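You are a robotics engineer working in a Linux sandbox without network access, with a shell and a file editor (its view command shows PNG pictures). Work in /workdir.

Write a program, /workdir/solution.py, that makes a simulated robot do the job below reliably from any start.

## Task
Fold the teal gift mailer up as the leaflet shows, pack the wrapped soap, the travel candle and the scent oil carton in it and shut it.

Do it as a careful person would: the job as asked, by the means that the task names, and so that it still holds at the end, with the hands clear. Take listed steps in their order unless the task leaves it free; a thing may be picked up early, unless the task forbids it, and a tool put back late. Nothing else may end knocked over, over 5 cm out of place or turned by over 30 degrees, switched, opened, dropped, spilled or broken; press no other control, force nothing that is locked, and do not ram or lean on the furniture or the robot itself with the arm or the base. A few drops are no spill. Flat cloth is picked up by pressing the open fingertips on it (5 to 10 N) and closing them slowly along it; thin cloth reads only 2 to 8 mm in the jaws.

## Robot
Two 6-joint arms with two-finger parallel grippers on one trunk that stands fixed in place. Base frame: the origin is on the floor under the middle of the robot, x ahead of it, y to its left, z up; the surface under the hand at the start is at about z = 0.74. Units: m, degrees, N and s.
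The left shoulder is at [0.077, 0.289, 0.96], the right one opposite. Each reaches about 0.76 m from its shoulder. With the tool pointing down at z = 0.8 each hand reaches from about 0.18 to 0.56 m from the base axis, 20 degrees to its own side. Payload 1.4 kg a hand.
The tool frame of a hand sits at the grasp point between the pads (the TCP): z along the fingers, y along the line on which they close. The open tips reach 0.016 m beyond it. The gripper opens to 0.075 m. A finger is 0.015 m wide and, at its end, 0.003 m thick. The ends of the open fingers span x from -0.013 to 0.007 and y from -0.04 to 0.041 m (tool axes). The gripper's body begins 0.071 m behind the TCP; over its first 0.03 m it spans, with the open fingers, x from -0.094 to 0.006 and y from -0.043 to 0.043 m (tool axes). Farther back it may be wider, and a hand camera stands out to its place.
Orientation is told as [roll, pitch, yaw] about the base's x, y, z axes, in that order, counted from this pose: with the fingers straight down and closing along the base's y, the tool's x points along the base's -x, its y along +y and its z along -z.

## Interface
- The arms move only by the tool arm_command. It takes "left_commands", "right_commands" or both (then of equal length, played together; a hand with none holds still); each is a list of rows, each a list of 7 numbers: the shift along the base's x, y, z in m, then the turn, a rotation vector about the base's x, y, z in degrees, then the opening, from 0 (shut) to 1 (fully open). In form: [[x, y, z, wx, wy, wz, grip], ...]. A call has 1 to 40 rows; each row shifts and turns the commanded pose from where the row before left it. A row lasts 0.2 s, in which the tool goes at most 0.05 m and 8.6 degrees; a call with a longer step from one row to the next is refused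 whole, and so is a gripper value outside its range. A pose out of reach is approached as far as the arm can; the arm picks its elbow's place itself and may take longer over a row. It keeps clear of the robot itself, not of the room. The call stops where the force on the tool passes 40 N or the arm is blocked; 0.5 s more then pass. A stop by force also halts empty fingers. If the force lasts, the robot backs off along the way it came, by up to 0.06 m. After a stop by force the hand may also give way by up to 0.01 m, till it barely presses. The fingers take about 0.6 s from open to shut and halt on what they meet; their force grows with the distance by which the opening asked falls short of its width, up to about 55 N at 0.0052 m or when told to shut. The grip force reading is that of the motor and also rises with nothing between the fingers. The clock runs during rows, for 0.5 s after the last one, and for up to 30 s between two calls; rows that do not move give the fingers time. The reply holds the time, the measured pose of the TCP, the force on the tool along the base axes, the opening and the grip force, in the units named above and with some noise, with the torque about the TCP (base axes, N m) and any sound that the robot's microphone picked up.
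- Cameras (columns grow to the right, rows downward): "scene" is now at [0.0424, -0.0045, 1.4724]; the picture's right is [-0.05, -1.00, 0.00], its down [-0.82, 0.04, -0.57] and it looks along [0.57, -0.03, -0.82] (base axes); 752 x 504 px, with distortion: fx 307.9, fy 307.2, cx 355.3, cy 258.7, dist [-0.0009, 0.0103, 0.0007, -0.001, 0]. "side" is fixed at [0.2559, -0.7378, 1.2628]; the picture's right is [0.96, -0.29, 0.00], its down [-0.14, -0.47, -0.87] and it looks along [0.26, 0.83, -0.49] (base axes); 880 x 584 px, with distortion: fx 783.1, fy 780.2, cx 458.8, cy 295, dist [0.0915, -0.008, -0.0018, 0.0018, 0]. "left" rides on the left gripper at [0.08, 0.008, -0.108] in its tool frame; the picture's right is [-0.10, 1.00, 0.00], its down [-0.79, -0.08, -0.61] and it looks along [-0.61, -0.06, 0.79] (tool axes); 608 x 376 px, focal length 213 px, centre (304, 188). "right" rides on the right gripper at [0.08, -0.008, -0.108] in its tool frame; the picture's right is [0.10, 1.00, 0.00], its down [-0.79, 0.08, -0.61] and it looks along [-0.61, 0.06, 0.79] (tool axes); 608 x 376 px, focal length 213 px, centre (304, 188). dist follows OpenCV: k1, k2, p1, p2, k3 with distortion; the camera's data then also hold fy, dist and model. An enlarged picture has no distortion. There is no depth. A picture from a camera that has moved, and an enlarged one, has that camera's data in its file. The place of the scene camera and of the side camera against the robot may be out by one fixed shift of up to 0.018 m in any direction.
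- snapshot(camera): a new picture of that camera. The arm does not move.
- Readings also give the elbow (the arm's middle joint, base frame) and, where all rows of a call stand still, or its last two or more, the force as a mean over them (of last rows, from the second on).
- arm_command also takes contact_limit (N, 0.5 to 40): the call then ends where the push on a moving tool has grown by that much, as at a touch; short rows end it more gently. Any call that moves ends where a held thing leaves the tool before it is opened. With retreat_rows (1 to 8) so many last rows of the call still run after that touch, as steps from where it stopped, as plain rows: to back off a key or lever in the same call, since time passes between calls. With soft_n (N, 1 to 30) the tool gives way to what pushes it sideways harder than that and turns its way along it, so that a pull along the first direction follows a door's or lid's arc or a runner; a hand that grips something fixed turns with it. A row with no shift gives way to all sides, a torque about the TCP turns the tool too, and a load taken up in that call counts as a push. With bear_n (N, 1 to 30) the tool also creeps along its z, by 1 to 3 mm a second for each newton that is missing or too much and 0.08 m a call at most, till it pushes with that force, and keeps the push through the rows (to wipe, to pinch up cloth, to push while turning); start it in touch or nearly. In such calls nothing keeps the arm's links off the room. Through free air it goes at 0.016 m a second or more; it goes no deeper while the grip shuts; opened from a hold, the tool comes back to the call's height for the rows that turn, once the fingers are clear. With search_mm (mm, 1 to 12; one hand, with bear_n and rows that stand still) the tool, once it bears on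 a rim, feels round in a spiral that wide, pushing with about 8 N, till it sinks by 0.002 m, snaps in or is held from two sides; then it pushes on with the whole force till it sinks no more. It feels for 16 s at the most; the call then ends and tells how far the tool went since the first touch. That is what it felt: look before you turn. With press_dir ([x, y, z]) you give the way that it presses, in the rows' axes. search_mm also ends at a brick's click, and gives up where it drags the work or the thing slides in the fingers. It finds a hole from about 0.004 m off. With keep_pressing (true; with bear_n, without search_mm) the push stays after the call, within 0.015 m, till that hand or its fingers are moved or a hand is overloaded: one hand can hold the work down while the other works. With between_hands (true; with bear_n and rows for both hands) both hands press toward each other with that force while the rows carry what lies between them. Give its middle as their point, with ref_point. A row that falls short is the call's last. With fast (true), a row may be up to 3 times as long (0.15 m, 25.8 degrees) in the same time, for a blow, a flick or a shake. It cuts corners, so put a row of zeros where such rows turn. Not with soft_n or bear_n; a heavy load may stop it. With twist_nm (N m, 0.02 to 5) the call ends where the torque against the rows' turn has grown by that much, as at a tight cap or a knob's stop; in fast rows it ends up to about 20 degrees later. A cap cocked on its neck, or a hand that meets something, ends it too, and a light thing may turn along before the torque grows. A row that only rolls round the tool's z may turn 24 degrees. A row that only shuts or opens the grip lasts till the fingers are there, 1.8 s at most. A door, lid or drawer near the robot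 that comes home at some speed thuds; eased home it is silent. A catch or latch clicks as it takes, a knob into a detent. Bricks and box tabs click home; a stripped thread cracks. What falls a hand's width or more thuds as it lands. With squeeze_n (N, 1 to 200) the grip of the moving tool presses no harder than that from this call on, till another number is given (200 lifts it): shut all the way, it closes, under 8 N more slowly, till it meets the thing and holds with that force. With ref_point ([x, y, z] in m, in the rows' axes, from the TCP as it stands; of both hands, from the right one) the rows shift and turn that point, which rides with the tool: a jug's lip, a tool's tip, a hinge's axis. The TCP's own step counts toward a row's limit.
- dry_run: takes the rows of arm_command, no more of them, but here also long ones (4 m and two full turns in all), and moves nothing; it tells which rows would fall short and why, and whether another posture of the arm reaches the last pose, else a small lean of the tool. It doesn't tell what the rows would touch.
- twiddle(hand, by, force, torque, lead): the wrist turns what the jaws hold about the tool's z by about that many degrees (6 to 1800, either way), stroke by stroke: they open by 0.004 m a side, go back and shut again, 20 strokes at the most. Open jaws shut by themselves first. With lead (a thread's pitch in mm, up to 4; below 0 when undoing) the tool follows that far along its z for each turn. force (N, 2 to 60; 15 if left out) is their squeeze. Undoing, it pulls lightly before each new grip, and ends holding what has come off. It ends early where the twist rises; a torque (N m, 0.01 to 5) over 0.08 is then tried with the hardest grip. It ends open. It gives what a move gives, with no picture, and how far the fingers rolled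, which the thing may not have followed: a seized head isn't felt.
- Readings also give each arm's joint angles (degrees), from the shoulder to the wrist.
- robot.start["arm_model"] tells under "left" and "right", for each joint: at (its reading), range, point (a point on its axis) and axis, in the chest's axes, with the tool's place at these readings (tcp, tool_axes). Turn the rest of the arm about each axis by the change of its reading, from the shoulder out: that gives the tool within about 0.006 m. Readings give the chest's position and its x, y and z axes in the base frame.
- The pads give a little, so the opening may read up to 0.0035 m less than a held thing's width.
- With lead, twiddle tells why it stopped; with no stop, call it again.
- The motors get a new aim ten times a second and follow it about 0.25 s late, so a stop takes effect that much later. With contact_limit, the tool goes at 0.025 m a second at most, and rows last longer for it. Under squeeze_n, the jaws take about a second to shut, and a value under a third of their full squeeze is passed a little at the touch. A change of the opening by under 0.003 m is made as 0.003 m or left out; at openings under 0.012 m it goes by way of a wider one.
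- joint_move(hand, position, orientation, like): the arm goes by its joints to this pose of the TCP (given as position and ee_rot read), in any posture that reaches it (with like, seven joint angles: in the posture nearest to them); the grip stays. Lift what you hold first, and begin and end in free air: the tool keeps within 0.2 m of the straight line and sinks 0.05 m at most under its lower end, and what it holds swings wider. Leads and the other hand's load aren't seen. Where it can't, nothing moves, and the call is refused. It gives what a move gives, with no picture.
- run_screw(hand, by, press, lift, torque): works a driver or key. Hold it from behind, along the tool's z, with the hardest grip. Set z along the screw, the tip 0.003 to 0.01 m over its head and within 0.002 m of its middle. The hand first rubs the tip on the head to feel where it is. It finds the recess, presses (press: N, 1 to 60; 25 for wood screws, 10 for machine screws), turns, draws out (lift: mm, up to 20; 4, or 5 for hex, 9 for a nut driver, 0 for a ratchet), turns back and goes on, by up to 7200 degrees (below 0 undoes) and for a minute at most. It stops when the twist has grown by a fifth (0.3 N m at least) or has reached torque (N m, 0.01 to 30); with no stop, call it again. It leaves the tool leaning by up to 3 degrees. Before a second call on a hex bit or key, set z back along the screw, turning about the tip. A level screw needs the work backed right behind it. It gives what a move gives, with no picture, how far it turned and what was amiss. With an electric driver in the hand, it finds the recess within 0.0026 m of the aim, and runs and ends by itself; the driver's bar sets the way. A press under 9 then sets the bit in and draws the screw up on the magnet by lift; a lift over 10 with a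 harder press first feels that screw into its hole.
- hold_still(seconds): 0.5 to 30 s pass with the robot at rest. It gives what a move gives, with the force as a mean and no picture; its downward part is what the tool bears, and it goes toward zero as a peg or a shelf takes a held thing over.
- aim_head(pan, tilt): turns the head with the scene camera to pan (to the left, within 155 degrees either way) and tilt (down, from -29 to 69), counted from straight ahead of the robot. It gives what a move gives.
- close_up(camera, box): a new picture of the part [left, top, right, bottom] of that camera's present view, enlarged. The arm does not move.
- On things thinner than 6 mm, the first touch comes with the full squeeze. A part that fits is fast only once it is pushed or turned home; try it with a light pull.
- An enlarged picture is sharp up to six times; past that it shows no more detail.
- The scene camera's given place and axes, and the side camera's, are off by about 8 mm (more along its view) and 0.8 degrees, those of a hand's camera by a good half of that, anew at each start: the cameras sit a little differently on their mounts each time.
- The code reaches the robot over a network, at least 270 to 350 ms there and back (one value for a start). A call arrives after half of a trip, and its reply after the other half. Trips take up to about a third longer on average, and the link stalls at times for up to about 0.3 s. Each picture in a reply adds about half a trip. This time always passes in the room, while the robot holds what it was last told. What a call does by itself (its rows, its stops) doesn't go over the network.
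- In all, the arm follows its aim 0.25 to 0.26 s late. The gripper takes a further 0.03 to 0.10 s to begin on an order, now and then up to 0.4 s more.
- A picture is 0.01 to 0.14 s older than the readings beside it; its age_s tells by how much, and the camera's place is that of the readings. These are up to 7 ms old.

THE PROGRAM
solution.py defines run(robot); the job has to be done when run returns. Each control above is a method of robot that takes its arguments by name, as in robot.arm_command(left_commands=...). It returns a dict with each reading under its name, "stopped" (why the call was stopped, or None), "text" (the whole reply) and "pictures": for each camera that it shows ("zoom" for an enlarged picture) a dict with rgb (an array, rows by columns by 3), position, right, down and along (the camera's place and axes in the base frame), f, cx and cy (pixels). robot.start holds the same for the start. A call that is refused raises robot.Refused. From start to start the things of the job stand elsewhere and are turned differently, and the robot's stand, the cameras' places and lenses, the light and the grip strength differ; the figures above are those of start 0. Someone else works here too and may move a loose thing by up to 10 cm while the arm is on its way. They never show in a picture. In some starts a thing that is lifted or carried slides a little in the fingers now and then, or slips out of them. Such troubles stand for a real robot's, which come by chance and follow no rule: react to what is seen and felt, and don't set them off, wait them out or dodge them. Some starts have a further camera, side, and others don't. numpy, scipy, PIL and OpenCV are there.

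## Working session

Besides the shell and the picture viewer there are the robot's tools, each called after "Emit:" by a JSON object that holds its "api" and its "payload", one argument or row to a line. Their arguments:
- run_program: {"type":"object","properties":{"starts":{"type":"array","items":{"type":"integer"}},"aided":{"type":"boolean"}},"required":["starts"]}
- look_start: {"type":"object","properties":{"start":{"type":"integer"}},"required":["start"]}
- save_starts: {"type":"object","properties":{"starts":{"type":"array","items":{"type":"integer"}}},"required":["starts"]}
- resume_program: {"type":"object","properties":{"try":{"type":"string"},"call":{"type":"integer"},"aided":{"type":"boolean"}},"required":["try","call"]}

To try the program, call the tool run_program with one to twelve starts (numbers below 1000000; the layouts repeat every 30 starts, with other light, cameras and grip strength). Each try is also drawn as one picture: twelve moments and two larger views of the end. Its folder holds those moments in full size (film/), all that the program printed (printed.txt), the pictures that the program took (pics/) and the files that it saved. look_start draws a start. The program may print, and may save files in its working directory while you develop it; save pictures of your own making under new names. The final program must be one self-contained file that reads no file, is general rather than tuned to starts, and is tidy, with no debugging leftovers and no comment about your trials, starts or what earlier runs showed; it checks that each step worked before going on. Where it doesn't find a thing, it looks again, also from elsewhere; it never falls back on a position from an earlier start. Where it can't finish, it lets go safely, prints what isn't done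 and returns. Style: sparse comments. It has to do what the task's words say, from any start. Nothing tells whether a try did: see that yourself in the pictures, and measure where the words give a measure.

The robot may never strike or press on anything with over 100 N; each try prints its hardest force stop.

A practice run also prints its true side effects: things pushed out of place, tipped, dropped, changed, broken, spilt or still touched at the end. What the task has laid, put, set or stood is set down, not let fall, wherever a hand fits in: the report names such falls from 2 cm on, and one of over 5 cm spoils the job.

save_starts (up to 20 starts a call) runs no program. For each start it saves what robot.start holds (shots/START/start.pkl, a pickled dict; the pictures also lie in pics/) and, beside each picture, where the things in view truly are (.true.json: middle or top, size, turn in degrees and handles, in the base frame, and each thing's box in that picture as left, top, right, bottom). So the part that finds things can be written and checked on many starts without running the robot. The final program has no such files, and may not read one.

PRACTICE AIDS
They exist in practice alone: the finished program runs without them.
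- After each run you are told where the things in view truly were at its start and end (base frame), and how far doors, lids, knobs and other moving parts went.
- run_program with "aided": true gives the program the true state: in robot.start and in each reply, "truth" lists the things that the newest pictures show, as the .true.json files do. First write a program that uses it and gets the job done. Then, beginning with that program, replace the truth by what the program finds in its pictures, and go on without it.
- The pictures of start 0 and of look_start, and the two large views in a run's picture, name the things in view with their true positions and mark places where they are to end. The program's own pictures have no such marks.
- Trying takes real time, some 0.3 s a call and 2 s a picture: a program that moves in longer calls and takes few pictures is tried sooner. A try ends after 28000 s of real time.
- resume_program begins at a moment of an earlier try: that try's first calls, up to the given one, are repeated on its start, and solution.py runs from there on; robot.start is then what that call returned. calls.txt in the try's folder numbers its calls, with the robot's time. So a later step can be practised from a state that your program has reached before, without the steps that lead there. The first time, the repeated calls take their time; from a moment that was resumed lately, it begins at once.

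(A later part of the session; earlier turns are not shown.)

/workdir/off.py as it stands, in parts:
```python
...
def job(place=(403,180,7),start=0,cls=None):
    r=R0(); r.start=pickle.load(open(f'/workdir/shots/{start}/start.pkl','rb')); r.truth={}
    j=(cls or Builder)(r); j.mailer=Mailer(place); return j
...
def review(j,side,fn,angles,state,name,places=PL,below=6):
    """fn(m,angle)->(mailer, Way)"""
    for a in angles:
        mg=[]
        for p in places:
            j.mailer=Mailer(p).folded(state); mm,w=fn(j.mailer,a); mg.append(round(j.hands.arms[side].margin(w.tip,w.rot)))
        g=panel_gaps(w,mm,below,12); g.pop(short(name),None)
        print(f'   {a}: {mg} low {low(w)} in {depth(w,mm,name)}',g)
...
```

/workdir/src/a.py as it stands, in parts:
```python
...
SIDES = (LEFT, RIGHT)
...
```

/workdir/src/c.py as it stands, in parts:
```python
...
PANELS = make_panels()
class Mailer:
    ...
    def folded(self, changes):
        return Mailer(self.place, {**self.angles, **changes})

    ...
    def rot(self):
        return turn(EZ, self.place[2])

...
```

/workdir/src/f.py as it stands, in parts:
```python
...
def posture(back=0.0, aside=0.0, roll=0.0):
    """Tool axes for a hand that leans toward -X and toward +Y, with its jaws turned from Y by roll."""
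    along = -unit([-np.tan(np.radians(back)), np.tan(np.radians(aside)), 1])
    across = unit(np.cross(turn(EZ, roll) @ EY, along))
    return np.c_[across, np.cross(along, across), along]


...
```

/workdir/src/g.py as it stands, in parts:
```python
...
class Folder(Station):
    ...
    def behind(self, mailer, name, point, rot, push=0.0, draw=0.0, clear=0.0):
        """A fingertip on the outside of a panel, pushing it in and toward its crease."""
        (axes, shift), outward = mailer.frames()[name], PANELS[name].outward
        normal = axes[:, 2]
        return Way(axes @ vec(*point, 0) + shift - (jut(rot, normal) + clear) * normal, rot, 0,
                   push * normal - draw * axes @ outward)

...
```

```bash
cd /workdir && cat src/g.py src/h.py src/dev.py; cat mk.sh p.sh
```

```text
# ---------------------------------------------------------------- handling the card


def jut(rot, direction):
    """How far the end of a finger stands out from its middle in a direction."""
    x, y, z = direction @ rot
    return max(6.2 * x, -4.5 * x) + 1.3 * (1 - z)


class Folder(Station):
    def look(self):
        dev_look(self)

    def easiest(self, side, postures, points):
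        """The first posture that reaches all these points with ease, or else the best one."""
        arm, best = self.hands.arms[side], (-np.inf, None)
        for angles in postures:
            rot = self.mailer.rot @ posture(*angles)
            margin = min(arm.margin(self.mailer.at(*point), rot) for point in points)
            best = max(best, (margin, rot), key=lambda pair: pair[0])
            if margin > 8:
                break
        say('   posture', side, angles, best[0])
        return best[1]

    def pressing(self, point, rot, force):
        return Way(point + jut(rot, -EZ) * EZ, rot, 0, force)

    def travel(self, side, way, height=90):
        """Go to a waypoint by way of a safe height."""
        tip, rot = self.hands.pose(side)
        level = max(TABLE + height, min(tip[2], way.tip[2]))
        self.hands.move({side: [Way((*tip[:2], max(level, tip[2])), rot, self.hands.gaps[side]),
                                Way((*way.tip[:2], max(level, way.tip[2])), way.rot, way.gap), way]}, rest=2)
        self.hands.trim(side)

    def press(self, spots, force):
        """Set fingertips on the card and bear down: spots gives a point and tool axes for each hand."""
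        for side, (point, rot) in spots.items():
            self.travel(side, self.pressing(point + 8 * EZ, rot, 0 * EZ))
        self.hands.move({s: [self.pressing(p - 2 * EZ, rot, 0 * EZ), self.pressing(p - 2 * EZ, rot, 0 * EZ),
                             self.pressing(p, rot, -force * EZ)]
                         for s, (p, rot) in spots.items()}, step=8)

    def hold(self, side, point, postures, force=24):
        self.press({side: (self.mailer.at(*point, CARD), self.easiest(side, postures, [(*point, CARD)]))}, force)

    def lift_off(self, *sides, height=30):
        poses = {s: self.hands.pose(s) for s in sides}
        self.hands.move({s: [Way(tip, rot, self.hands.gaps[s]), Way(tip + height * EZ, rot, self.hands.gaps[s])]
                         for s, (tip, rot) in poses.items()})

    def drag(self, goal, spots, force=6):
        """Slide the mailer to a place, with a fingertip of each hand on it."""
        start = self.mailer.place
        self.press({s: (self.mailer.at(*p), rot) for s, (p, rot) in spots.items()}, force)
        paths = {s: [] for s in spots}
        count = int(max(np.linalg.norm((goal - start) * [1, 1, 3]) / 15, 2))
        for share in np.linspace(0, 1, count + 1):
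            here, ahead = Mailer(start + share * (goal - start)), Mailer(start + (share + 0.01) * (goal - start))
            for s, (p, rot) in spots.items():
                push = 0.42 * force * unit(ahead.at(*p) - here.at(*p))
                paths[s].append(self.pressing(here.at(*p), rot, push - force * EZ))
        self.hands.move(paths, step=15)
        self.lift_off(*spots)
        self.mailer.place = np.array(goal, float)

    def pry(self, side, name, edge, span, rot, top):
        """Bend a flat flap up with one hand: one finger bears on the card behind the crease, the
        other takes the flap by its cut edge, and the hand rocks over the first."""
        hands, panel = self.hands, PANELS[name]
        out, axis = self.mailer.rot @ panel.outward, self.mailer.rot @ panel.axis
        pivot = self.mailer.at(*edge, CARD + jut(rot, -EZ)) - span * out

        def rocked(angle, lift, gap, inner=0.0, outer=0.0, asked=None):
            half = turn(axis, angle) @ out * (gap / 2 + 1)
            return Way(pivot + half + lift * EZ, turn(axis, angle) @ rot, gap if asked is None else asked,
                       -(inner + outer) * EZ, (inner - outer) * np.cross(half, EZ))

        wide = span + 5
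        self.travel(side, rocked(-2.3, 6, wide))
        hands.move({side: [rocked(-2.3, -2, wide)] * 2 + [rocked(-2.3, 0, wide, 22, 5)]}, step=6)
        hands.move({side: rocked(-2.3, 0, span - 1, 22, 5, 0)}, squeeze_n=12, rest=7)
        tr(self, 'pinched', side)
        hands.move({side: [rocked(a, 0, span - 1, 25, -min(3, a / 4), 0) for a in np.linspace(0, top, 8)]})
        tr(self, 'rocked', side)
        hands.move({side: [rocked(top, 0, span - 1, 12, 0, span + 12)] * 2 + [
            rocked(top / 2, 0, span + 12, 4), rocked(top / 2, 50, span + 12)]}, squeeze_n=200)

    def behind(self, mailer, name, point, rot, push=0.0, draw=0.0, clear=0.0):
        """A fingertip on the outside of a panel, pushing it in and toward its crease."""
        (axes, shift), outward = mailer.frames()[name], PANELS[name].outward
        normal = axes[:, 2]
        return Way(axes @ vec(*point, 0) + shift - (jut(rot, normal) + clear) * normal, rot, 0,
                   push * normal - draw * axes @ outward)

    def sweep(self, side, path, angles, most=4.0):
        """Follow path(angle, extra push) through the angles, pushing harder where the fingertip falls behind."""
        extra = 0.0
        for start, end in zip(angles, angles[1:]):
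            steps = np.linspace(start, end, 4)[1:]
            for _ in range(3):
                if not self.hands.move({side: [path(a, extra) for a in steps]}, step=12):
                    return False
                way = path(end, 0.0)
                behind = (way.tip - self.hands.tip(side)) @ unit(path(end, 1.0).force - way.force)
                extra, steps = np.clip(extra + 0.15 * behind, 0, most), [end]
                tr(self, f'  a{end:.0f} extra {extra:.1f} lag {self.mailer.local(way.tip) - self.mailer.local(self.hands.tip(side))}', side)
                if behind < 5:
                    break
        return True


def moment(name, angle, rest):
    """Roughly what it takes, in N mm, to bend a crease from its rest to an angle."""
    kind = name if isinstance(name, str) else name[0]
    limit = {'front': 230, 'back': 230, 'lid': 170, 'tuck': 160, 'front ear': 50, 'back ear': 50}.get(kind, 110)
    return limit * np.clip((angle - rest) / max(12, 0.7 * rest), 0, 1)


# How the hand stands (lean back, lean aside, roll) at each angle of an ear.
EAR_POSTURES = {'front ear': [(-30, 15, 35, -60), (30, 22, 40, -60), (90, 15, 40, -60), (150, 3, 40, -60)],
                'back ear': [(-20, 12, 45, 0), (50, 20, 45, 0), (90, 35, 42, -50), (125, 32, 35, -90)]}


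class Builder(Folder):
    def sweep_front(self, peak):
        m, rest = self.mailer, self.mailer.angles['front']
        self.hold(RIGHT, (20, -35), [(10, -45, 0), (18, -45, 0), (25, -45, 0)], 22)
        self.look()
        rot = self.easiest(LEFT, [(b, 20, -90) for b in (30, 25, 20, 15)], [(-112, 42, 3)])
        lean = np.degrees(np.arctan2(rot[:, 2] @ m.way(1, 0, 0), -rot[2, 2]))

        def at(angle, extra=0.0, clear=0.0):
            radius = np.interp(angle, (15, 45, 100, 140), (47, 45, 45, 43))
            clear += (54.6 - radius) * np.tan(np.radians(np.clip(100 - lean - angle, 0, 60)))
            push = (moment('front', angle, rest) + 27 * max(0, angle - 134)) / radius
            draw = push * np.interp(angle, (30, 70), (0.7, 0))
            return self.behind(m.folded({'front': angle}), 'front', (-54.1 - radius, 42), rot, push + extra, draw, clear)

        start = at(rest, clear=6)
        start.tip[2] = max(start.tip[2], TABLE + jut(rot, -EZ) + 2)
        self.travel(LEFT, Way(start.tip - m.way(6, 0, 0), rot))
        tr(self, 'start', LEFT, RIGHT)
        self.sweep(LEFT, at, [*np.linspace(rest, 130, int((130 - rest) / 20) + 2), (130 + peak) / 2, peak])
        self.hands.move({LEFT: [at(a) for a in (140, 130, 115, 100)] + [at(88, 0, 12)]}, step=15)
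        self.lift_off(LEFT, height=50)
        tr(self, 'off', LEFT, RIGHT)

    def behind_lid(self, angle, extra=0.0, rest=999.0, slid=0.0):
        """The left fingertip behind the lid, with the back wall at this angle; slid takes it down onto the wall."""
        m, radius = self.mailer, 106 - 63 * slid
        rot = m.rot @ slant(np.interp(angle, (60, 110), (25, 10)), np.interp(angle, (60, 110), (22, 33)) + 27 * slid)
        push = (moment('back', angle, rest) + 27 * max(0, angle - 134)) / radius
        return self.behind(m.folded({'back': angle}), 'back', (54.1 + radius, 76 - 14 * slid), rot, push + extra)

    def scoop(self, point, roll=15.0, force=(0, 0, 0)):
        """The open left hand, lying low, with its lower fingertip at a point."""
        rot = self.mailer.rot @ slant(25, 22) @ turn(EZ, roll)
        return Way(point + rot[:, 1] * FULL_GAP / 2 * np.sign(rot[2, 1]), rot, FULL_GAP, force)

    def raise_back(self):
        """Pressing the bent front flap flat tips the rest of the blank up, and a finger gets under the lid."""
        m, hands = self.mailer, self.hands
        rot = self.easiest(RIGHT, [(20, -35, 90), (30, -40, 90)], [(-98, -30, 3)])
        spot = m.at(-98, -30, CARD)
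        self.travel(RIGHT, self.pressing(spot + (10 + 44 * sin(m.angles['front'])) * EZ, rot, 0 * EZ))
        hands.move({RIGHT: [self.pressing(spot, rot, 0 * EZ), self.pressing(spot, rot, -8 * EZ)]}, step=8)
        self.travel(LEFT, self.scoop(m.at(120, 165, 17)), height=150)
        hands.move({LEFT: [self.scoop(m.at(145, 110, 17)), self.scoop(m.at(157, 85, 25))]}, step=15)
        tr(self, 'under', LEFT, RIGHT)
        self.lift_off(RIGHT)
        self.hold(RIGHT, (-25, -30), [(30, -35, 90), (35, -40, 90)], 16)
        tr(self, 'held', LEFT, RIGHT)

        def at(angle, extra=0.0):
            normal = m.way(-sin(angle), 0, cos(angle))
            return self.scoop(m.at(54 + 104 * cos(angle), 85, 104 * sin(angle)), 0.55 * angle + 7, 2 * normal)

        for a in (30, 50, 70, 90):
            hands.move({LEFT: at(a)}, step=15)
            tr(self, f'a{a}', LEFT, RIGHT)
        ways = [at(a) for a in (75, 60, 45, 30)]
        hands.move({LEFT: ways + [Way(ways[-1].tip + m.way(-25, 100, 30), ways[-1].rot, FULL_GAP)]}, step=20)
        self.lift_off(RIGHT, height=15)

    def overfold_back(self, peak):
        m, rest = self.mailer, self.mailer.angles['back']
        self.hold(RIGHT, (-15, -122), [(0, -40, 0), (10, -45, 0)], 22)
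        self.look()
        start = self.behind_lid(rest - 14)
        self.travel(LEFT, Way(start.tip - 90 * start.rot[:, 2], start.rot))
        self.hands.move({LEFT: start}, step=20)
        tr(self, 'behind', LEFT, RIGHT)
        self.sweep(LEFT, lambda a, extra: self.behind_lid(a, extra, rest), np.linspace(rest, 126, 4), most=1)
        for k in (0.25, 0.5, 0.75, 1):
            self.hands.move({LEFT: self.behind_lid(124, 0, 68, k)}, step=15)
            tr(self, f'slid {k}', LEFT)
        self.sweep(LEFT, lambda a, extra: self.behind_lid(a, extra, 68, 1), [124, 134, (134 + peak) / 2, peak])
        ways = [self.behind_lid(a, 0, 86, 1) for a in (140, 130, 115, 100, 85)]
        self.hands.move({LEFT: ways + [Way(ways[-1].tip + m.way(*shift), ways[-1].rot)
                                       for shift in ((25, 0, 0), (25, 120, 60))]}, step=18)
        tr(self, 'off', LEFT, RIGHT)

    def fold_ear(self, kind, side, peak=162):
        m, name = self.mailer, (kind, side)
        rest, (angles, *leans) = m.angles[name], np.array(EAR_POSTURES[kind]).T

        def at(angle, extra=0.0, clear=0.0):
            back, aside, roll = (np.interp(angle, angles, lean) for lean in leans)
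            point = (71 * np.sign(PANELS[name].outline[0, 0]), 126 * side)
            return self.behind(m.folded({name: angle}), name, point, m.rot @ posture(back, side * aside, side * roll),
                               moment(name, angle, rest) / 36 + extra, 0, clear)

        start = at(rest, clear=12)
        self.travel(side, Way(start.tip + m.way(0, 35 * side, 45), start.rot), height=70)
        self.hands.move({side: start}, step=20)
        for a in np.linspace(rest, peak, 8)[1:]:
            self.hands.move({side: [at(a - 13), at(a)]}, step=15)
            self.picture_of(m)
            tr(self, f'ear {a:.0f} lag {m.local(at(a).tip) - m.local(self.hands.tip(side))}', side)
        rest = 999
        ways = [at(a, clear=c) for a, c in ((140, 0), (115, 2), (95, 6), (82, 10))]
        self.hands.move({side: ways + [Way(ways[-1].tip + m.way(0, 55 * side, 55), ways[-1].rot)]}, step=20)

    def fold_ears(self, side):
        self.hold(-side, (0, -125 * side), [(b, -a * side, 90 * side) for b, a in ((15, 25), (20, 40))], 20)
        self.look()
        for kind in EAR_POSTURES:
            self.fold_ear(kind, side)
        self.lift_off(-side)

    def pry_side(self, side):
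        rot = self.easiest(side, [(b, 0, 0) for b in (20, 27, 34)], [(-12, 180 * side, 3)])
        self.pry(side, ('inner', side), (-12, 208.8 * side), 59, rot, 30)

    def roll_side(self, side):
        m, hands = self.mailer, self.hands
        outer, top, inner = ((name, side) for name in ('outer', 'top', 'inner'))
        self.hold(-side, (5, -55 * side), [(b, -10 * side, 0) for b in (27, 35, 42)], 16)
        self.look()
        first = m.angles[top] + m.angles[inner]

        def at(angle, clear=0.0):
            """The angle is that of the inner wall against the table; the outer wall takes the first 90 degrees."""
            raised = np.clip(angle - first, 0, 90)
            fold = angle - raised
            shape = m.folded({outer: raised, top: (fold - first) / 2 * (1 + first / (180 - first)), inner: 0})
            shape.angles[inner] = fold - shape.angles[top]
            rot = m.rot @ posture(27, side * np.interp(angle, (40, 100, 170), (45, 25, 0)))
            way = self.behind(shape, inner, (0, 193 * side), rot, np.interp(angle, (100, 120), (1.4, 2.8)), 0, clear)
            if angle > 120:
                to_wall = 94.6 + np.interp(angle, (180, 205), (9, 0)) - side * m.local(way.tip)[1]
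                way.gap = np.interp(angle, (120, 170), (0, 1)) * to_wall
                way.tip += side * way.gap / 2 * rot[:, 1]
            return way

        start = at(first)
        start = Way(m.at(0, 215 * side, jut(start.rot, -EZ) + 2), start.rot)
        self.travel(side, start)
        hands.move({side: Way(start.tip - m.way(0, 18 * side, 0), start.rot)}, step=10)
        for a in (first + 10, first + 35, first + 60, first + 90, 125, 150, 170, 185, 200, 215, 235, 255, 270):
            hands.move({side: [at(a - 6), at(a)]}, step=15)
            self.picture_of(m)
            tr(self, f'side {a:.0f} gap {hands.gap(side):.0f} lag {m.local(at(a).tip) - m.local(self.hands.tip(side))}', side)
        way = at(270)
        hands.move({side: Way(way.tip, way.rot, 0, m.way(0, -2 * side, -2))}, squeeze_n=25, rest=6)
        self.picture_of(m)
        tr(self, f'pinched gap {hands.gap(side):.1f}', side)
        hands.move({side: [Way(way.tip, way.rot, 30)] * 3 + [Way(way.tip - 70 * way.rot[:, 2], way.rot, 30)]}, squeeze_n=200)
        self.lift_off(-side, height=70)
# ======== dev harness
import pickle, os, glob, time
np.set_printoptions(suppress=True, precision=1, linewidth=220)
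def say(*a): print(*[round(float(x),1) if isinstance(x,(float,np.floating)) else x for x in a])
class Counted:
    def __init__(s,robot,n=0): s._r=robot; s.start=robot.start; s.Refused=robot.Refused; s.n=n; s.truth={t['name']:t for t in robot.start.get('truth',[])}; s.clock=0; s.last={}
    def __getattr__(s,k):
        f=getattr(s._r,k)
        def g(**kw):
            s.n+=1; r=f(**kw); s.clock=r.get('clock',s.clock); s.last=r
            s.truth.update({t['name']:t for t in r.get('truth',[])})
            odd=[f'{a}: {v}'[:200] for a,v in r.items() if a not in ('stopped','text','clock','chest position','chest axes','head pan, tilt','truth','pictures') and not a.startswith(('left_','right_')) and 'joints allow' not in a and 'stops so far' not in a and not a.startswith('stopped')]
            if (odd or r.get('stopped')) and k not in('dry_run','snapshot','close_up'): print('  !',s.n,k,r.get('stopped'),odd)
            return r
        return g
def plain(o): return {k:v for k,v in vars(o).items() if k not in('robot','hands','arms','scene','mailer','rgb','teal','card')}
def ck(j,name):
    st={k:v for k,v in j.hands.state.items() if k!='pictures'}
    pickle.dump(dict(n=j.robot.n,job=plain(j),hands={**plain(j.hands),'state':st},arms={s:plain(a) for s,a in j.hands.arms.items()},scene=plain(j.scene),mailer=plain(j.mailer),truth=j.robot.truth),open(f'ck_{name}.pkl','wb'))
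    print(f'== ck {name} call {j.robot.n} t={j.robot.clock}')
def new(cls,d): o=cls.__new__(cls); vars(o).update(d); return o
def resume(robot,cls,tr,name):
    d=pickle.load(open(f'/workdir/runs/{tr}/ck_{name}.pkl','rb')); r=Counted(robot,d['n']); r.truth={**d['truth'],**r.truth}
    j=new(cls,d['job']); j.robot=r; j.hands=new(Hands,d['hands']); j.hands.robot=r; j.hands.arms={s:new(Arm,a) for s,a in d['arms'].items()}
    j.scene=new(View,d['scene']); j.mailer=new(Mailer,d['mailer']); return j
TN={'front':'front wall','back':'back wall','lid':'lid','tuck':'tuck flap'}
for _s in SIDES:
    for _a,_b in (('front ear','front ear'),('back ear','back ear'),('outer','outer wall'),('top','wall top'),('inner','inner wall'),('wing','lid wing')): TN[_a,_s]=NAME[_s]+' '+_b
def short(n): return n if isinstance(n,str) else NAME[n[1]][0].upper()+''.join(w[:2] for w in n[0].split())
def true_angles(j): return {k:j.robot.truth['teal gift mailer '+v]['now'] for k,v in TN.items() if 'teal gift mailer '+v in j.robot.truth}
def true_place(j):
    m=j.robot.truth['teal gift mailer']; return vec(1e3*m['centre'][0],1e3*m['centre'][1],m['yaw']+90)
def fmt(a): return ' '.join(f'{short(k)}={v:.0f}' for k,v in a.items() if abs(v)>1.6)
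def tr(j,tag,*sides):
    m=j.mailer; h=j.hands
    print(tag,' '.join(f'{NAME[s][0]}:{m.local(h.tip(s))} F{h.force(s)@m.rot}' for s in sides),'|',fmt(true_angles(j)),'|',true_place(j) if j.robot.truth else '')
from scipy.spatial import cKDTree
def hand_cloud(gap):
    P=[]
    for s in np.r_[0:30:3,30:82:5]:
        x0=np.interp(s,[0,47,70],[-8,-48,-94]); y1=np.interp(s,[0,26,69],[2.2,7,24.5])
        for x in np.linspace(x0,6.5,max(3,int((6.5-x0)/5))):
            for y in (0,y1): P+=[(x,gap/2+y,16-s),(x,-gap/2-y,16-s)]
    for s in (81,98,115):
        for x in np.linspace(-97,7,12):
            for y in np.linspace(-43,43,10): P.append((x,y,16-s))
    for s in range(115,270,12):
        for a in range(0,360,20): P.append((-44+(30 if s<210 else 42)*cos(a),(30 if s<210 else 42)*sin(a),16-s))
    for k in np.linspace(0,1,8): P+=[(7+70*k,y,16-112-25*k) for y in(-10,10)]
    for x in (72,92,112):
        for y in(-24,0,24):
            for s in(120,140,160): P.append((x,y,16-s))
    return np.array(P)-TIP
def cloud(w): return hand_cloud(w.gap)@w.rot.T+w.tip
def hand_gap(a,b): return cKDTree(cloud(a)).query(cloud(b))[0].min()
def panel_gaps(w,m,below=8,smin=0):
    C=cloud(w); C=C[-(C-w.tip)@w.rot[:,2]>=smin]; out={}
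    for n,(R,t) in m.frames().items():
        p=PANELS[n]; L=(C-t)@R; d=np.hypot(np.maximum((L[:,:2]@p.normals.T-p.limits).max(1),0),np.maximum(abs(L[:,2]-CARD/2)-CARD/2,0))
        if d.min()<below: out[short(n)]=(round(float(d.min()),1),int(-(C[d.argmin()]-w.tip)@w.rot[:,2]))
    return out
def now(j,s): return Way(*j.hands.pose(s),j.hands.gap(s))
def tr(j,tag,*sides,off=0):
    m=j.mailer; h=j.hands; hg=hand_gap(*[Way(*h.told[s],h.gaps[s]) for s in SIDES])
    print(tag,' '.join(f'{NAME[s][0]}:{m.local(h.tip(s)+off)} F{h.force(s)@m.rot} R{np.linalg.norm(h.state[NAME[s]+"_contact_force"]):.0f}' for s in sides),'|',fmt(true_angles(j)),'|',true_place(j) if j.robot.truth else '',f'HANDS {hg:.0f}' if hg<45 else '')

def dev_look(j):
    view=j.picture_of(j.mailer,45); ta=true_angles(j); seen={t['name'] for t in j.robot.last.get('truth',[])}
    pickle.dump(dict(view={k:v for k,v in plain(view).items()},rgb=view.rgb.astype('uint8'),place=j.mailer.place.copy(),prior=dict(j.mailer.angles),true=ta,fresh=[k for k in ta if 'teal gift mailer '+TN[k] in seen],true_place=true_place(j)),open(f'look_{j.robot.n:03d}.pkl','wb'))
    j.mailer.angles.update(ta)
    fit=fit_edges(j.mailer,view,[16,10,6,4,2],place=(10,10,4))
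    say('look',j.robot.n,j.mailer.place,*fit,'|',fmt(ta),'|',j.mailer.place-true_place(j))
cd /workdir; cat $(ls src/?.py) src/dev.py - > solution.py; python3 -m py_compile solution.py && echo built
r=$(ls -d runs/* | tail -1); echo $r; sed -n "${1:-1},${2:-200}p" $r/printed.txt | cut -c1-${3:-175}
```

```bash
cd /workdir && cat runs/036_start0/printed.txt | cut -c1-220; ls runs/036_start0 runs/036_start0/pics; cat off.py; cat mont.py; tail -30 solution.py
```

```text
   posture -1 (20, 0, 0) 41.0
pinched r:[ -14.4 -184.2    0.8] F[ -1.   -2.7 -26.1] R27 | front=74 back=72 Lfrea=91 Lbaea=87 Lwi=63 Rfrea=88 Rbaea=87 Rwi=4 | [400. 166.   6.] 
rocked r:[ -13.3 -178.6   22.8] F[  0.   -2.5 -20.8] R24 | front=74 back=72 Lfrea=91 Lbaea=87 Lwi=63 Rfrea=88 Rbaea=87 Rin=33 Rwi=4 | [400. 166.   6.] 
look 196 [409.4 186.3   6.8] 0.6 190 | front=74 back=72 Lfrea=91 Lbaea=87 Lwi=63 Rfrea=88 Rbaea=87 Rin=9 Rwi=4 | [ 9.4 20.3  0.8]
   posture -1 (20, 0, 0) 40.6
pinched r:[ -13.  -183.5    0.8] F[ -0.9  -2.7 -25.9] R26 | front=74 back=72 Lfrea=91 Lbaea=87 Lwi=63 Rfrea=88 Rbaea=87 Rin=9 Rwi=4 | [400. 164.   6.] 
rocked r:[ -11.2 -176.9   22.1] F[ -0.3  -2.7 -19.8] R23 | front=74 back=72 Lfrea=91 Lbaea=87 Lwi=63 Rfrea=88 Rbaea=87 Rto=2 Rin=41 Rwi=4 | [400. 164.   6.] 
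look 203 [408.  182.8   6.3] 0.6 195 | front=74 back=72 Lfrea=91 Lbaea=87 Lwi=63 Rfrea=88 Rbaea=87 Rin=16 Rwi=4 | [ 9.  20.8  0.3]
== ck priedR call 203 t=417.3
   posture 1 (27, 10, 0) 28.6
look 206 [408.1 182.8   6.3] 0.4 140 | front=74 back=72 Lfrea=91 Lbaea=87 Lwi=61 Rfrea=88 Rbaea=87 Rin=16 Rwi=4 | [ 9.1 20.8  0.3]
side 26 gap 0 lag [0.4 7.1 0.7] r:[  -0.4 -197.4   23.8] F[ 1.5  4.1 -2.3] R2 | front=74 back=72 Lfrea=91 Lbaea=87 Lwi=61 Rfrea=88 Rbaea=87 Rou=2 Rto=6 Rin=26 Rwi=4 | [399. 162.   6.] 
side 51 gap 0 lag [-0.1  3.5 -0.5] r:[   0.1 -174.1   64.3] F[ 0.8  2.7 -1.8] R4 | front=74 back=72 Lfrea=91 Lbaea=87 Lwi=61 Rfrea=88 Rbaea=87 Rou=22 Rto=9 Rin=31 Rwi=4 | [399. 162.   6.] 
side 76 gap 0 lag [ 0.   2.5 -0.7] r:[  -0.  -138.3   91.7] F[ 0.3  1.8 -1.2] R3 | front=74 back=72 Lfrea=91 Lbaea=87 Lwi=61 Rfrea=88 Rbaea=87 Rou=47 Rto=10 Rin=32 Rwi=4 | [399. 162.   6.] 
side 106 gap 0 lag [ 0.1 -0.6 -4.3] r:[ -0.1 -84.6 104.4] F[ 0.2  1.4 -1.8] R6 | front=74 back=72 Lfrea=91 Lbaea=87 Lwi=61 Rfrea=88 Rbaea=87 Rou=82 Rto=7 Rin=27 Rwi=4 | [399. 162.   6.] 
side 125 gap 4 lag [ 1.6 -5.4 -5.1] r:[ -1.4 -69.1 100.6] F[ 0.1  0.9 -2.4] R2 | front=74 back=72 Lfrea=91 Lbaea=87 Lwi=61 Rfrea=91 Rbaea=91 Rou=91 Rto=9 Rin=31 Rwi=4 | [399. 162.   6.] 
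side 150 gap 26 lag [ 1.  -3.3 -3.4] r:[ -0.3 -69.4  86.9] F[ 0.4  0.6 -2.9] R3 | front=74 back=72 Lfrea=91 Lbaea=87 Lwi=61 Rfrea=104 Rbaea=102 Rou=94 Rto=14 Rin=41 Rwi=4 | [399. 162.   6.] 
side 170 gap 51 lag [ 1.2 -3.7 -1.9] r:[ -1.2 -74.5  74.4] F[-0.3 -0.9 -2.4] R6 | front=74 back=72 Lfrea=91 Lbaea=87 Lwi=61 Rfrea=105 Rbaea=102 Rou=94 Rto=17 Rin=61 Rwi=4 | [399. 162.   6.] 
side 185 gap 51 lag [-0.4  2.9 -0.1] r:[  0.4 -79.   62.2] F[-0.2 -0.8 -2.3] R6 | front=74 back=72 Lfrea=91 Lbaea=87 Lwi=61 Rfrea=95 Rbaea=94 Rou=92 Rto=17 Rin=82 Rwi=4 | [399. 162.   6.] 
side 200 gap 45 lag [-0.2  8.5  1. ] r:[  0.2 -82.1  50.3] F[-0.5 -0.9 -2.1] R4 | front=74 back=72 Lfrea=91 Lbaea=87 Lwi=61 Rfrea=89 Rbaea=89 Rou=89 Rto=17 Rin=104 Rwi=4 | [399. 162.   6.] 
side 215 gap 42 lag [-0.3  8.2 -0.7] r:[  0.3 -82.6  41.8] F[ 0.  -1.1 -2.5] R2 | front=74 back=72 Lfrea=91 Lbaea=87 Lwi=61 Rfrea=89 Rbaea=89 Rou=89 Rto=16 Rin=116 Rwi=4 | [399. 162.   6.] 
  ! 229 arm_command stopped in row 2 (right hand): the held thing left the tool; the commanded pose is now the measured one []
side 235 gap 32 lag [-4.3 -1.2 -8.3] r:[  4.3 -77.2  37.7] F[0. 0. 0.] R1 | front=74 back=72 Lfrea=91 Lbaea=87 Lwi=61 Rfrea=90 Rbaea=90 Rou=90 Rto=19 Rin=120 Rwi=4 | [400. 165.   6.] 
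side 255 gap 24 lag [ -6.7  -3.  -16.4] r:[  6.7 -81.2  37.7] F[ 1.1 -2.2 -4.7] R6 | front=75 back=73 Lfrea=91 Lbaea=87 Lwi=61 Rfrea=90 Rbaea=89 Rou=90 Rto=30 Rin=117 Rwi=4 | [401. 164.   6.] 
side 270 gap 22 lag [ -7.2  -6.7 -19.4] r:[  7.2 -82.5  37.6] F[ 1.5 -2.3 -4.9] R6 | front=75 back=73 Lfrea=91 Lbaea=87 Lwi=61 Rfrea=90 Rbaea=89 Rou=90 Rto=35 Rin=117 Rwi=4 | [401. 164.   7.] 
pinched gap 22.1 r:[  7.1 -75.   37.9] F[ 1.4  1.7 -6.3] R8 | front=76 back=74 Lfrea=91 Lbaea=87 Lwi=61 Rfrea=89 Rbaea=89 Rou=90 Rto=37 Rin=114 Rwi=4 | [402. 170.   7.] 
look 240 [411.4 181.    0.9] 0.1 20 | front=76 back=71 Lfrea=91 Lbaea=87 Lwi=49 Rfrea=88 Rbaea=87 Rou=57 Rto=19 Rin=81 Rwi=4 | [10.4 16.   9.9]
== ck sideR call 240 t=470.7
runs/036_start0:
calls.txt
ck_priedR.pkl
ck_sideR.pkl
film
film.png
look_196.pkl
look_203.pkl
look_206.pkl
look_240.pkl
pics
printed.txt
solution.py

runs/036_start0/pics:
229_zoom.json
229_zoom.png
237_zoom.json
237_zoom.png
245_zoom.json
245_zoom.png
248_zoom.json
248_zoom.png
253_zoom.json
253_zoom.png
255_zoom.json
255_zoom.png
257_zoom.json
257_zoom.png
259_zoom.json
259_zoom.png
261_zoom.json
261_zoom.png
263_zoom.json
263_zoom.png
265_zoom.json
265_zoom.png
267_zoom.json
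267_zoom.png
269_zoom.json
269_zoom.png
271_zoom.json
271_zoom.png
274_zoom.json
274_zoom.png
276_zoom.json
276_zoom.png
278_zoom.json
278_zoom.png
280_zoom.json
280_zoom.png
284_zoom.json
284_zoom.png
import glob
for f in sorted(glob.glob('/workdir/src/?.py'))+['/workdir/src/dev.py']: exec(open(f).read())
class R0: pass
def job(place=(403,180,7),start=0,cls=None):
    r=R0(); r.start=pickle.load(open(f'/workdir/shots/{start}/start.pkl','rb')); r.truth={}
    j=(cls or Builder)(r); j.mailer=Mailer(place); return j
def low(w): return round(cloud(w)[-(cloud(w)-w.tip)@w.rot[:,2]>20][:,2].min()-TABLE)
PL=((406,188,8),(430,240,5),(400,280,5),(400,90,5))
def depth(w,m,name,sign=1):
    R,t=m.frames()[name]; p=PANELS[name]; L=(cloud(w)-t)@R; ins=(L[:,:2]@p.normals.T-p.limits).max(1)<0
    z=L[ins,2] if sign>0 else CARD-L[ins,2]
    z=z[z<40]
    return round(float(z.max())) if len(z) else -99
def review(j,side,fn,angles,state,name,places=PL,below=6):
    """fn(m,angle)->(mailer, Way)"""
    for a in angles:
        mg=[]
        for p in places:
            j.mailer=Mailer(p).folded(state); mm,w=fn(j.mailer,a); mg.append(round(j.hands.arms[side].margin(w.tip,w.rot)))
        g=panel_gaps(w,mm,below,12); g.pop(short(name),None)
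        print(f'   {a}: {mg} low {low(w)} in {depth(w,mm,name)}',g)
def search(j,sides,fn,angles,state,backs,asides,rolls,places=PL,top=4,ignore=()):
    """fn(m,side,angle,rot)->(mailer,name,Way)"""
    for a in angles:
        res=[]
        for b in backs:
            for s in asides:
                for r in rolls:
                    side=sides[0]; m=Mailer(places[0]).folded(state); mm,name,w=fn(m,side,a,m.rot@posture(b,side*s,side*r))
                    g=panel_gaps(w,mm,20,14); [g.pop(short(n),None) for n in (name,*ignore)]
                    cl=min([v[0] for v in g.values()]+[20,low(w)]); d=depth(w,mm,name)
                    if cl<1 or d>14: continue
                    mg=99
                    for side in sides:
                        for p in places:
                            if mg<0: break
                            m=Mailer(p).folded(state); w=fn(m,side,a,m.rot@posture(b,side*s,side*r))[2]; mg=min(mg,j.hands.arms[side].margin(w.tip,w.rot))
                    res.append((round(min(mg/1.5,cl,16-d)),(b,s,r),round(mg),round(cl),d))
        res.sort(key=lambda t:-t[0]); print(a,res[:top])
import sys,glob
from PIL import Image,ImageDraw
import numpy as np
def mont(files,out,cols=2,w=None,gamma=1.0):
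    ims=[Image.open(f).convert('RGB') for f in files]
    w=w or ims[0].width; h=int(ims[0].height*w/ims[0].width)
    W=Image.new('RGB',(w*cols,h*((len(ims)+cols-1)//cols)))
    for i,(m,f) in enumerate(zip(ims,files)):
        m.thumbnail((w,h),Image.LANCZOS) if m.width>w else None
        if m.width<w*0.95 and m.height<h*0.95:
            k=min(w/m.width,h/m.height); m=m.resize((int(m.width*k),int(m.height*k)),Image.LANCZOS)
        m=Image.fromarray((255*(np.array(m)/255)**gamma).astype('uint8'))
        ImageDraw.Draw(m).text((3,3),f.split('/')[-1][:-4],fill='yellow')
        W.paste(m,((i%cols)*w,(i//cols)*h))
    W.save(out)
if __name__=='__main__':
    run=sorted(glob.glob(f'runs/{sys.argv[1]}*'))[-1]
    fs=[]
    for p in sys.argv[4:]: fs+=sorted(glob.glob(f'{run}/pics/{p}*.png'))
    mont(fs,'pics/m.png',int(sys.argv[2]),int(sys.argv[3]),0.7)
    print(len(fs))
        for y in(-24,0,24):
            for s in(120,140,160): P.append((x,y,16-s))
    return np.array(P)-TIP
def cloud(w): return hand_cloud(w.gap)@w.rot.T+w.tip
def hand_gap(a,b): return cKDTree(cloud(a)).query(cloud(b))[0].min()
def panel_gaps(w,m,below=8,smin=0):
    C=cloud(w); C=C[-(C-w.tip)@w.rot[:,2]>=smin]; out={}
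    for n,(R,t) in m.frames().items():
        p=PANELS[n]; L=(C-t)@R; d=np.hypot(np.maximum((L[:,:2]@p.normals.T-p.limits).max(1),0),np.maximum(abs(L[:,2]-CARD/2)-CARD/2,0))
        if d.min()<below: out[short(n)]=(round(float(d.min()),1),int(-(C[d.argmin()]-w.tip)@w.rot[:,2]))
    return out
def now(j,s): return Way(*j.hands.pose(s),j.hands.gap(s))
def tr(j,tag,*sides,off=0):
    m=j.mailer; h=j.hands; hg=hand_gap(*[Way(*h.told[s],h.gaps[s]) for s in SIDES])
    print(tag,' '.join(f'{NAME[s][0]}:{m.local(h.tip(s)+off)} F{h.force(s)@m.rot} R{np.linalg.norm(h.state[NAME[s]+"_contact_force"]):.0f}' for s in sides),'|',fmt(true_angles(j)),'|',true_place(j) if j.robot.truth else '',f'HANDS {hg:.0f}' if hg<45 else '')

def dev_look(j):
    view=j.picture_of(j.mailer,45); ta=true_angles(j); seen={t['name'] for t in j.robot.last.get('truth',[])}
    pickle.dump(dict(view={k:v for k,v in plain(view).items()},rgb=view.rgb.astype('uint8'),place=j.mailer.place.copy(),prior=dict(j.mailer.angles),true=ta,fresh=[k for k in ta if 'teal gift mailer '+TN[k] in seen],true_place=true_place(j)),open(f'look_{j.robot.n:03d}.pkl','wb'))
    j.mailer.angles.update(ta)
    fit=fit_edges(j.mailer,view,[16,10,6,4,2],place=(10,10,4))
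    say('look',j.robot.n,j.mailer.place,*fit,'|',fmt(ta),'|',j.mailer.place-true_place(j))
def run(robot):
    j=resume(robot,Builder,'035_start0','ears'); h=j.hands; m=j.mailer
    for k in range(3):
        j.pry_side(RIGHT); j.park(RIGHT); j.look()
        if m.angles['inner',RIGHT]>13: break
    else: return
    ck(j,'priedR')
    j.roll_side(RIGHT); j.park(*SIDES); j.look(); ck(j,'sideR')
```

```bash
cd /workdir && python3 mont.py 036 3 600 26[3579]_ 27[1468]_ 280_
```

```text
9
```

View /workdir/pics/m.png

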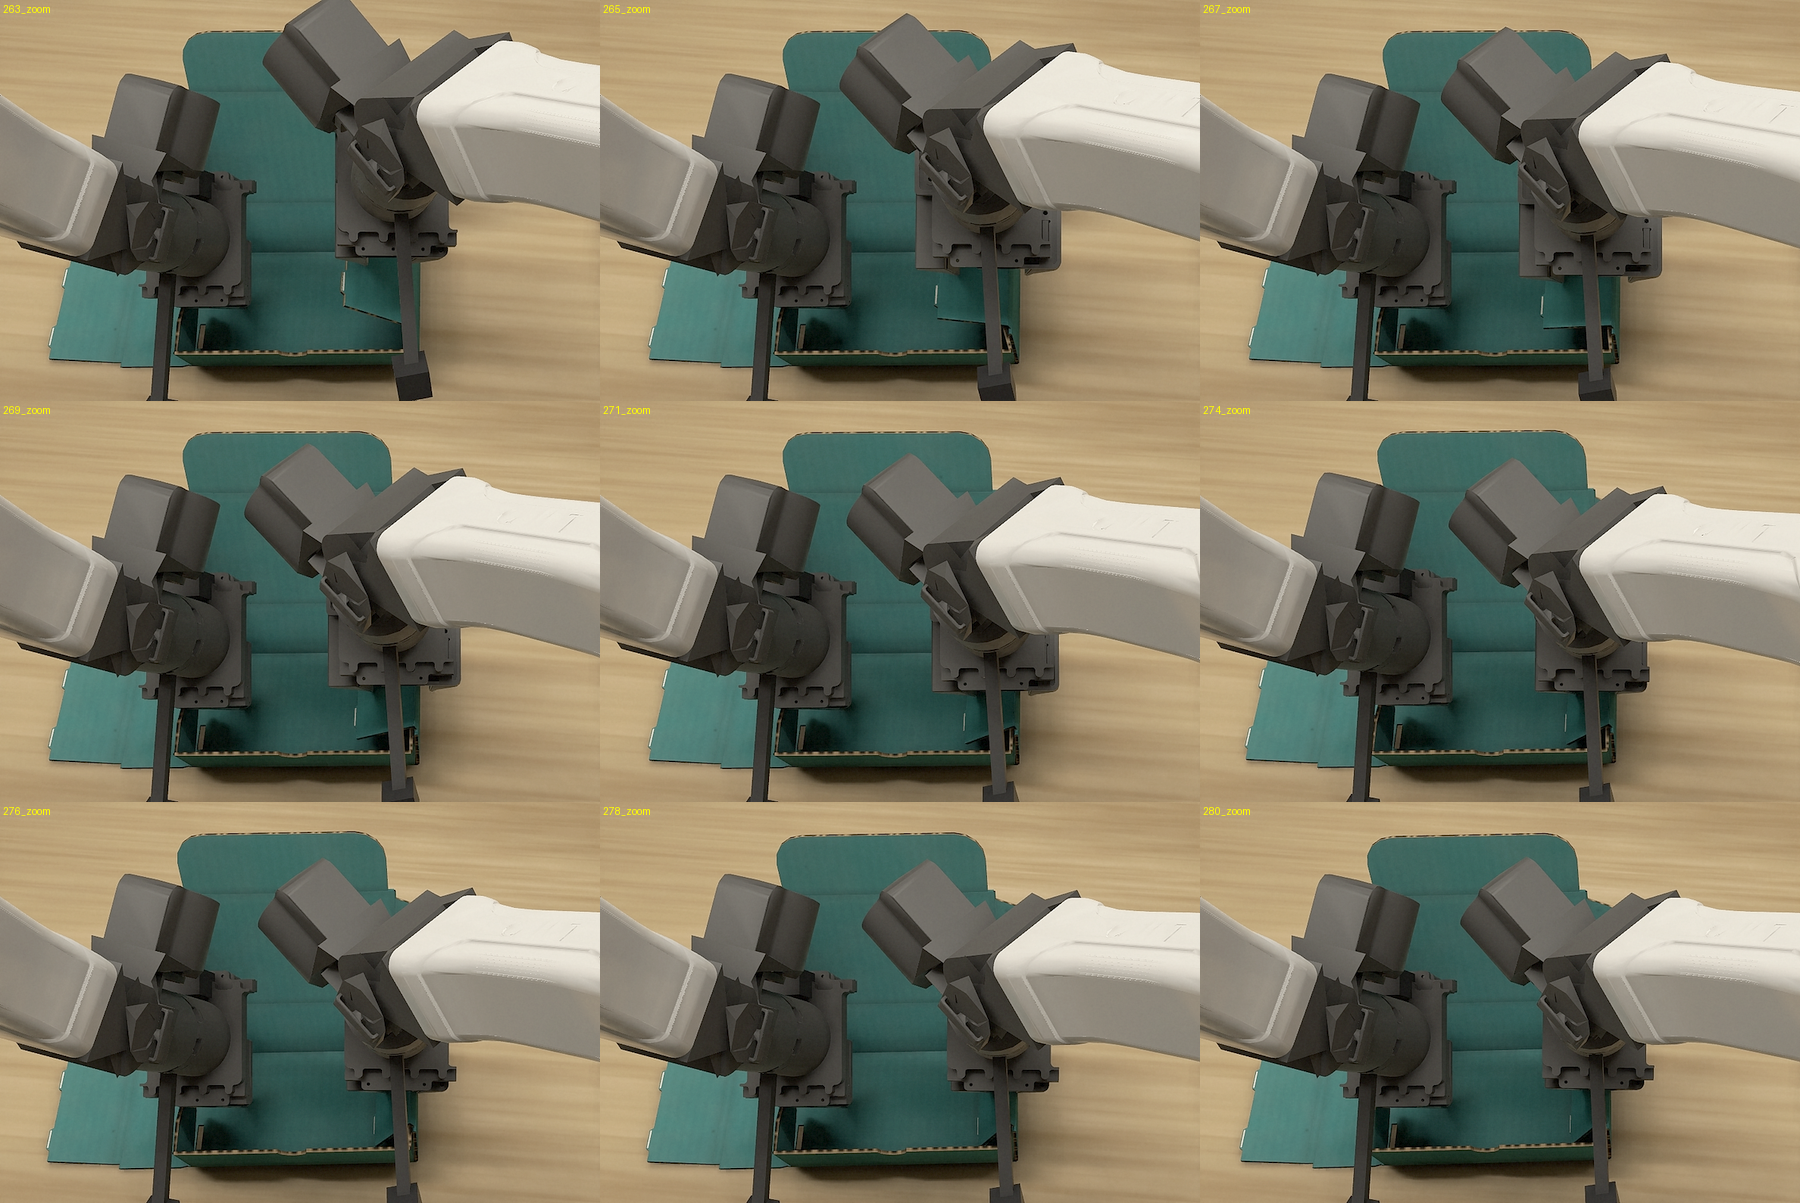

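```bash
cd /workdir
python3 - <<'E'
from off import *
j=job()
def ear(kind,side,post):
    def fn(m,a):
        name=(kind,side); mm=m.folded({name:a})
        b,s,r=post(a)
        return mm,j.behind(mm,name,(71*np.sign(PANELS[name].outline[0,0]),126*side),m.rot@posture(b,side*s,side*r))
    return fn
for side in SIDES:
  for back in (85,75):
    st={'front':80,'back':back,('front ear',side):88}
    print('side',side,'back',back,'stroke1')
    review(j,side,ear('back ear',side,lambda a:(np.interp(a,(-20,50),(12,20)),45,np.interp(a,(50,105),(0,10)))),(-20,20,50,80,95,110),st,('back ear',side))
    print('stroke2')
    review(j,side,ear('back ear',side,lambda a:(np.interp(a,(90,125),(35,32)),np.interp(a,(90,125),(42,35)),-90)),(40,55,70,90,125,162),st,('back ear',side))
E
```

```text
side 1 back 85 stroke1
   -20: [42, 29, 24, 43] low 25 in 12 {}
   20: [42, 40, 33, 44] low 26 in 4 {}
   50: [42, 41, 42, 44] low 28 in 2 {}
   80: [37, 41, 39, 39] low 29 in 2 {'Lwi': (3.1, 80)}
   95: [37, 41, 38, 38] low 29 in 1 {'Lwi': (0.8, 70)}
   110: [39, 41, 40, 40] low 30 in 1 {'Lwi': (0.0, 55)}
stroke2
   40: [33, 29, 17, 29] low 14 in 12 {}
   55: [31, 30, 17, 27] low 15 in 10 {}
   70: [29, 31, 19, 26] low 15 in 6 {}
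   90: [27, 33, 21, 25] low 16 in 2 {}
   125: [29, 38, 28, 30] low 29 in 1 {'Lfrea': (1.8, 45)}
   162: [33, 42, 32, 36] low 27 in 1 {'Lfrea': (3.1, 81)}
side 1 back 75 stroke1
   -20: [42, 29, 24, 43] low 21 in 17 {}
   20: [42, 39, 33, 44] low 27 in 6 {}
   50: [42, 41, 41, 45] low 31 in 2 {}
   80: [39, 41, 40, 40] low 35 in 2 {'Lwi': (4.1, 80)}
   95: [39, 41, 40, 40] low 35 in 1 {'Lwi': (0.4, 64)}
   110: [41, 41, 41, 42] low 35 in 1 {'Lwi': (0.0, 60)}
stroke2
   40: [34, 29, 17, 30] low 17 in 17 {}
   55: [32, 30, 18, 28] low 19 in 12 {}
   70: [30, 31, 19, 27] low 20 in 7 {}
   90: [28, 34, 22, 26] low 21 in 2 {}
   125: [30, 38, 28, 31] low 34 in 1 {}
   162: [34, 42, 33, 37] low 29 in 1 {'Lfrea': (5.6, 81)}
side -1 back 85 stroke1
   -20: [29, 7, 12, 48] low 25 in 12 {}
   20: [49, 35, 36, 50] low 26 in 4 {}
   50: [56, 45, 46, 52] low 28 in 2 {}
   80: [58, 46, 46, 53] low 29 in 2 {'Rwi': (3.1, 80)}
   95: [58, 44, 43, 53] low 29 in 1 {'Rwi': (0.8, 70)}
   110: [58, 42, 41, 53] low 30 in 1 {'Rwi': (0.0, 55)}
stroke2
   40: [67, 62, 59, 49] low 14 in 12 {}
   55: [63, 63, 58, 48] low 15 in 10 {}
   70: [60, 62, 55, 48] low 15 in 6 {}
   90: [58, 60, 53, 48] low 16 in 2 {}
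   125: [60, 46, 39, 51] low 29 in 1 {'Rfrea': (1.8, 45)}
   162: [57, 34, 25, 60] low 27 in 1 {'Rfrea': (3.1, 81)}
side -1 back 75 stroke1
   -20: [28, 5, 10, 48] low 21 in 17 {}
   20: [48, 33, 35, 50] low 27 in 6 {}
   50: [56, 44, 44, 52] low 31 in 2 {}
   80: [57, 45, 44, 53] low 35 in 2 {'Rwi': (4.1, 80)}
   95: [58, 43, 42, 54] low 35 in 1 {'Rwi': (0.4, 64)}
   110: [57, 40, 39, 54] low 35 in 1 {'Rwi': (0.0, 60)}
stroke2
   40: [68, 61, 58, 50] low 17 in 17 {}
   55: [65, 62, 58, 49] low 19 in 12 {}
   70: [62, 61, 57, 49] low 20 in 7 {}
   90: [60, 59, 55, 49] low 21 in 2 {}
   125: [62, 44, 37, 53] low 34 in 1 {}
   162: [56, 32, 24, 62] low 29 in 1 {'Rfrea': (5.6, 81)}
```

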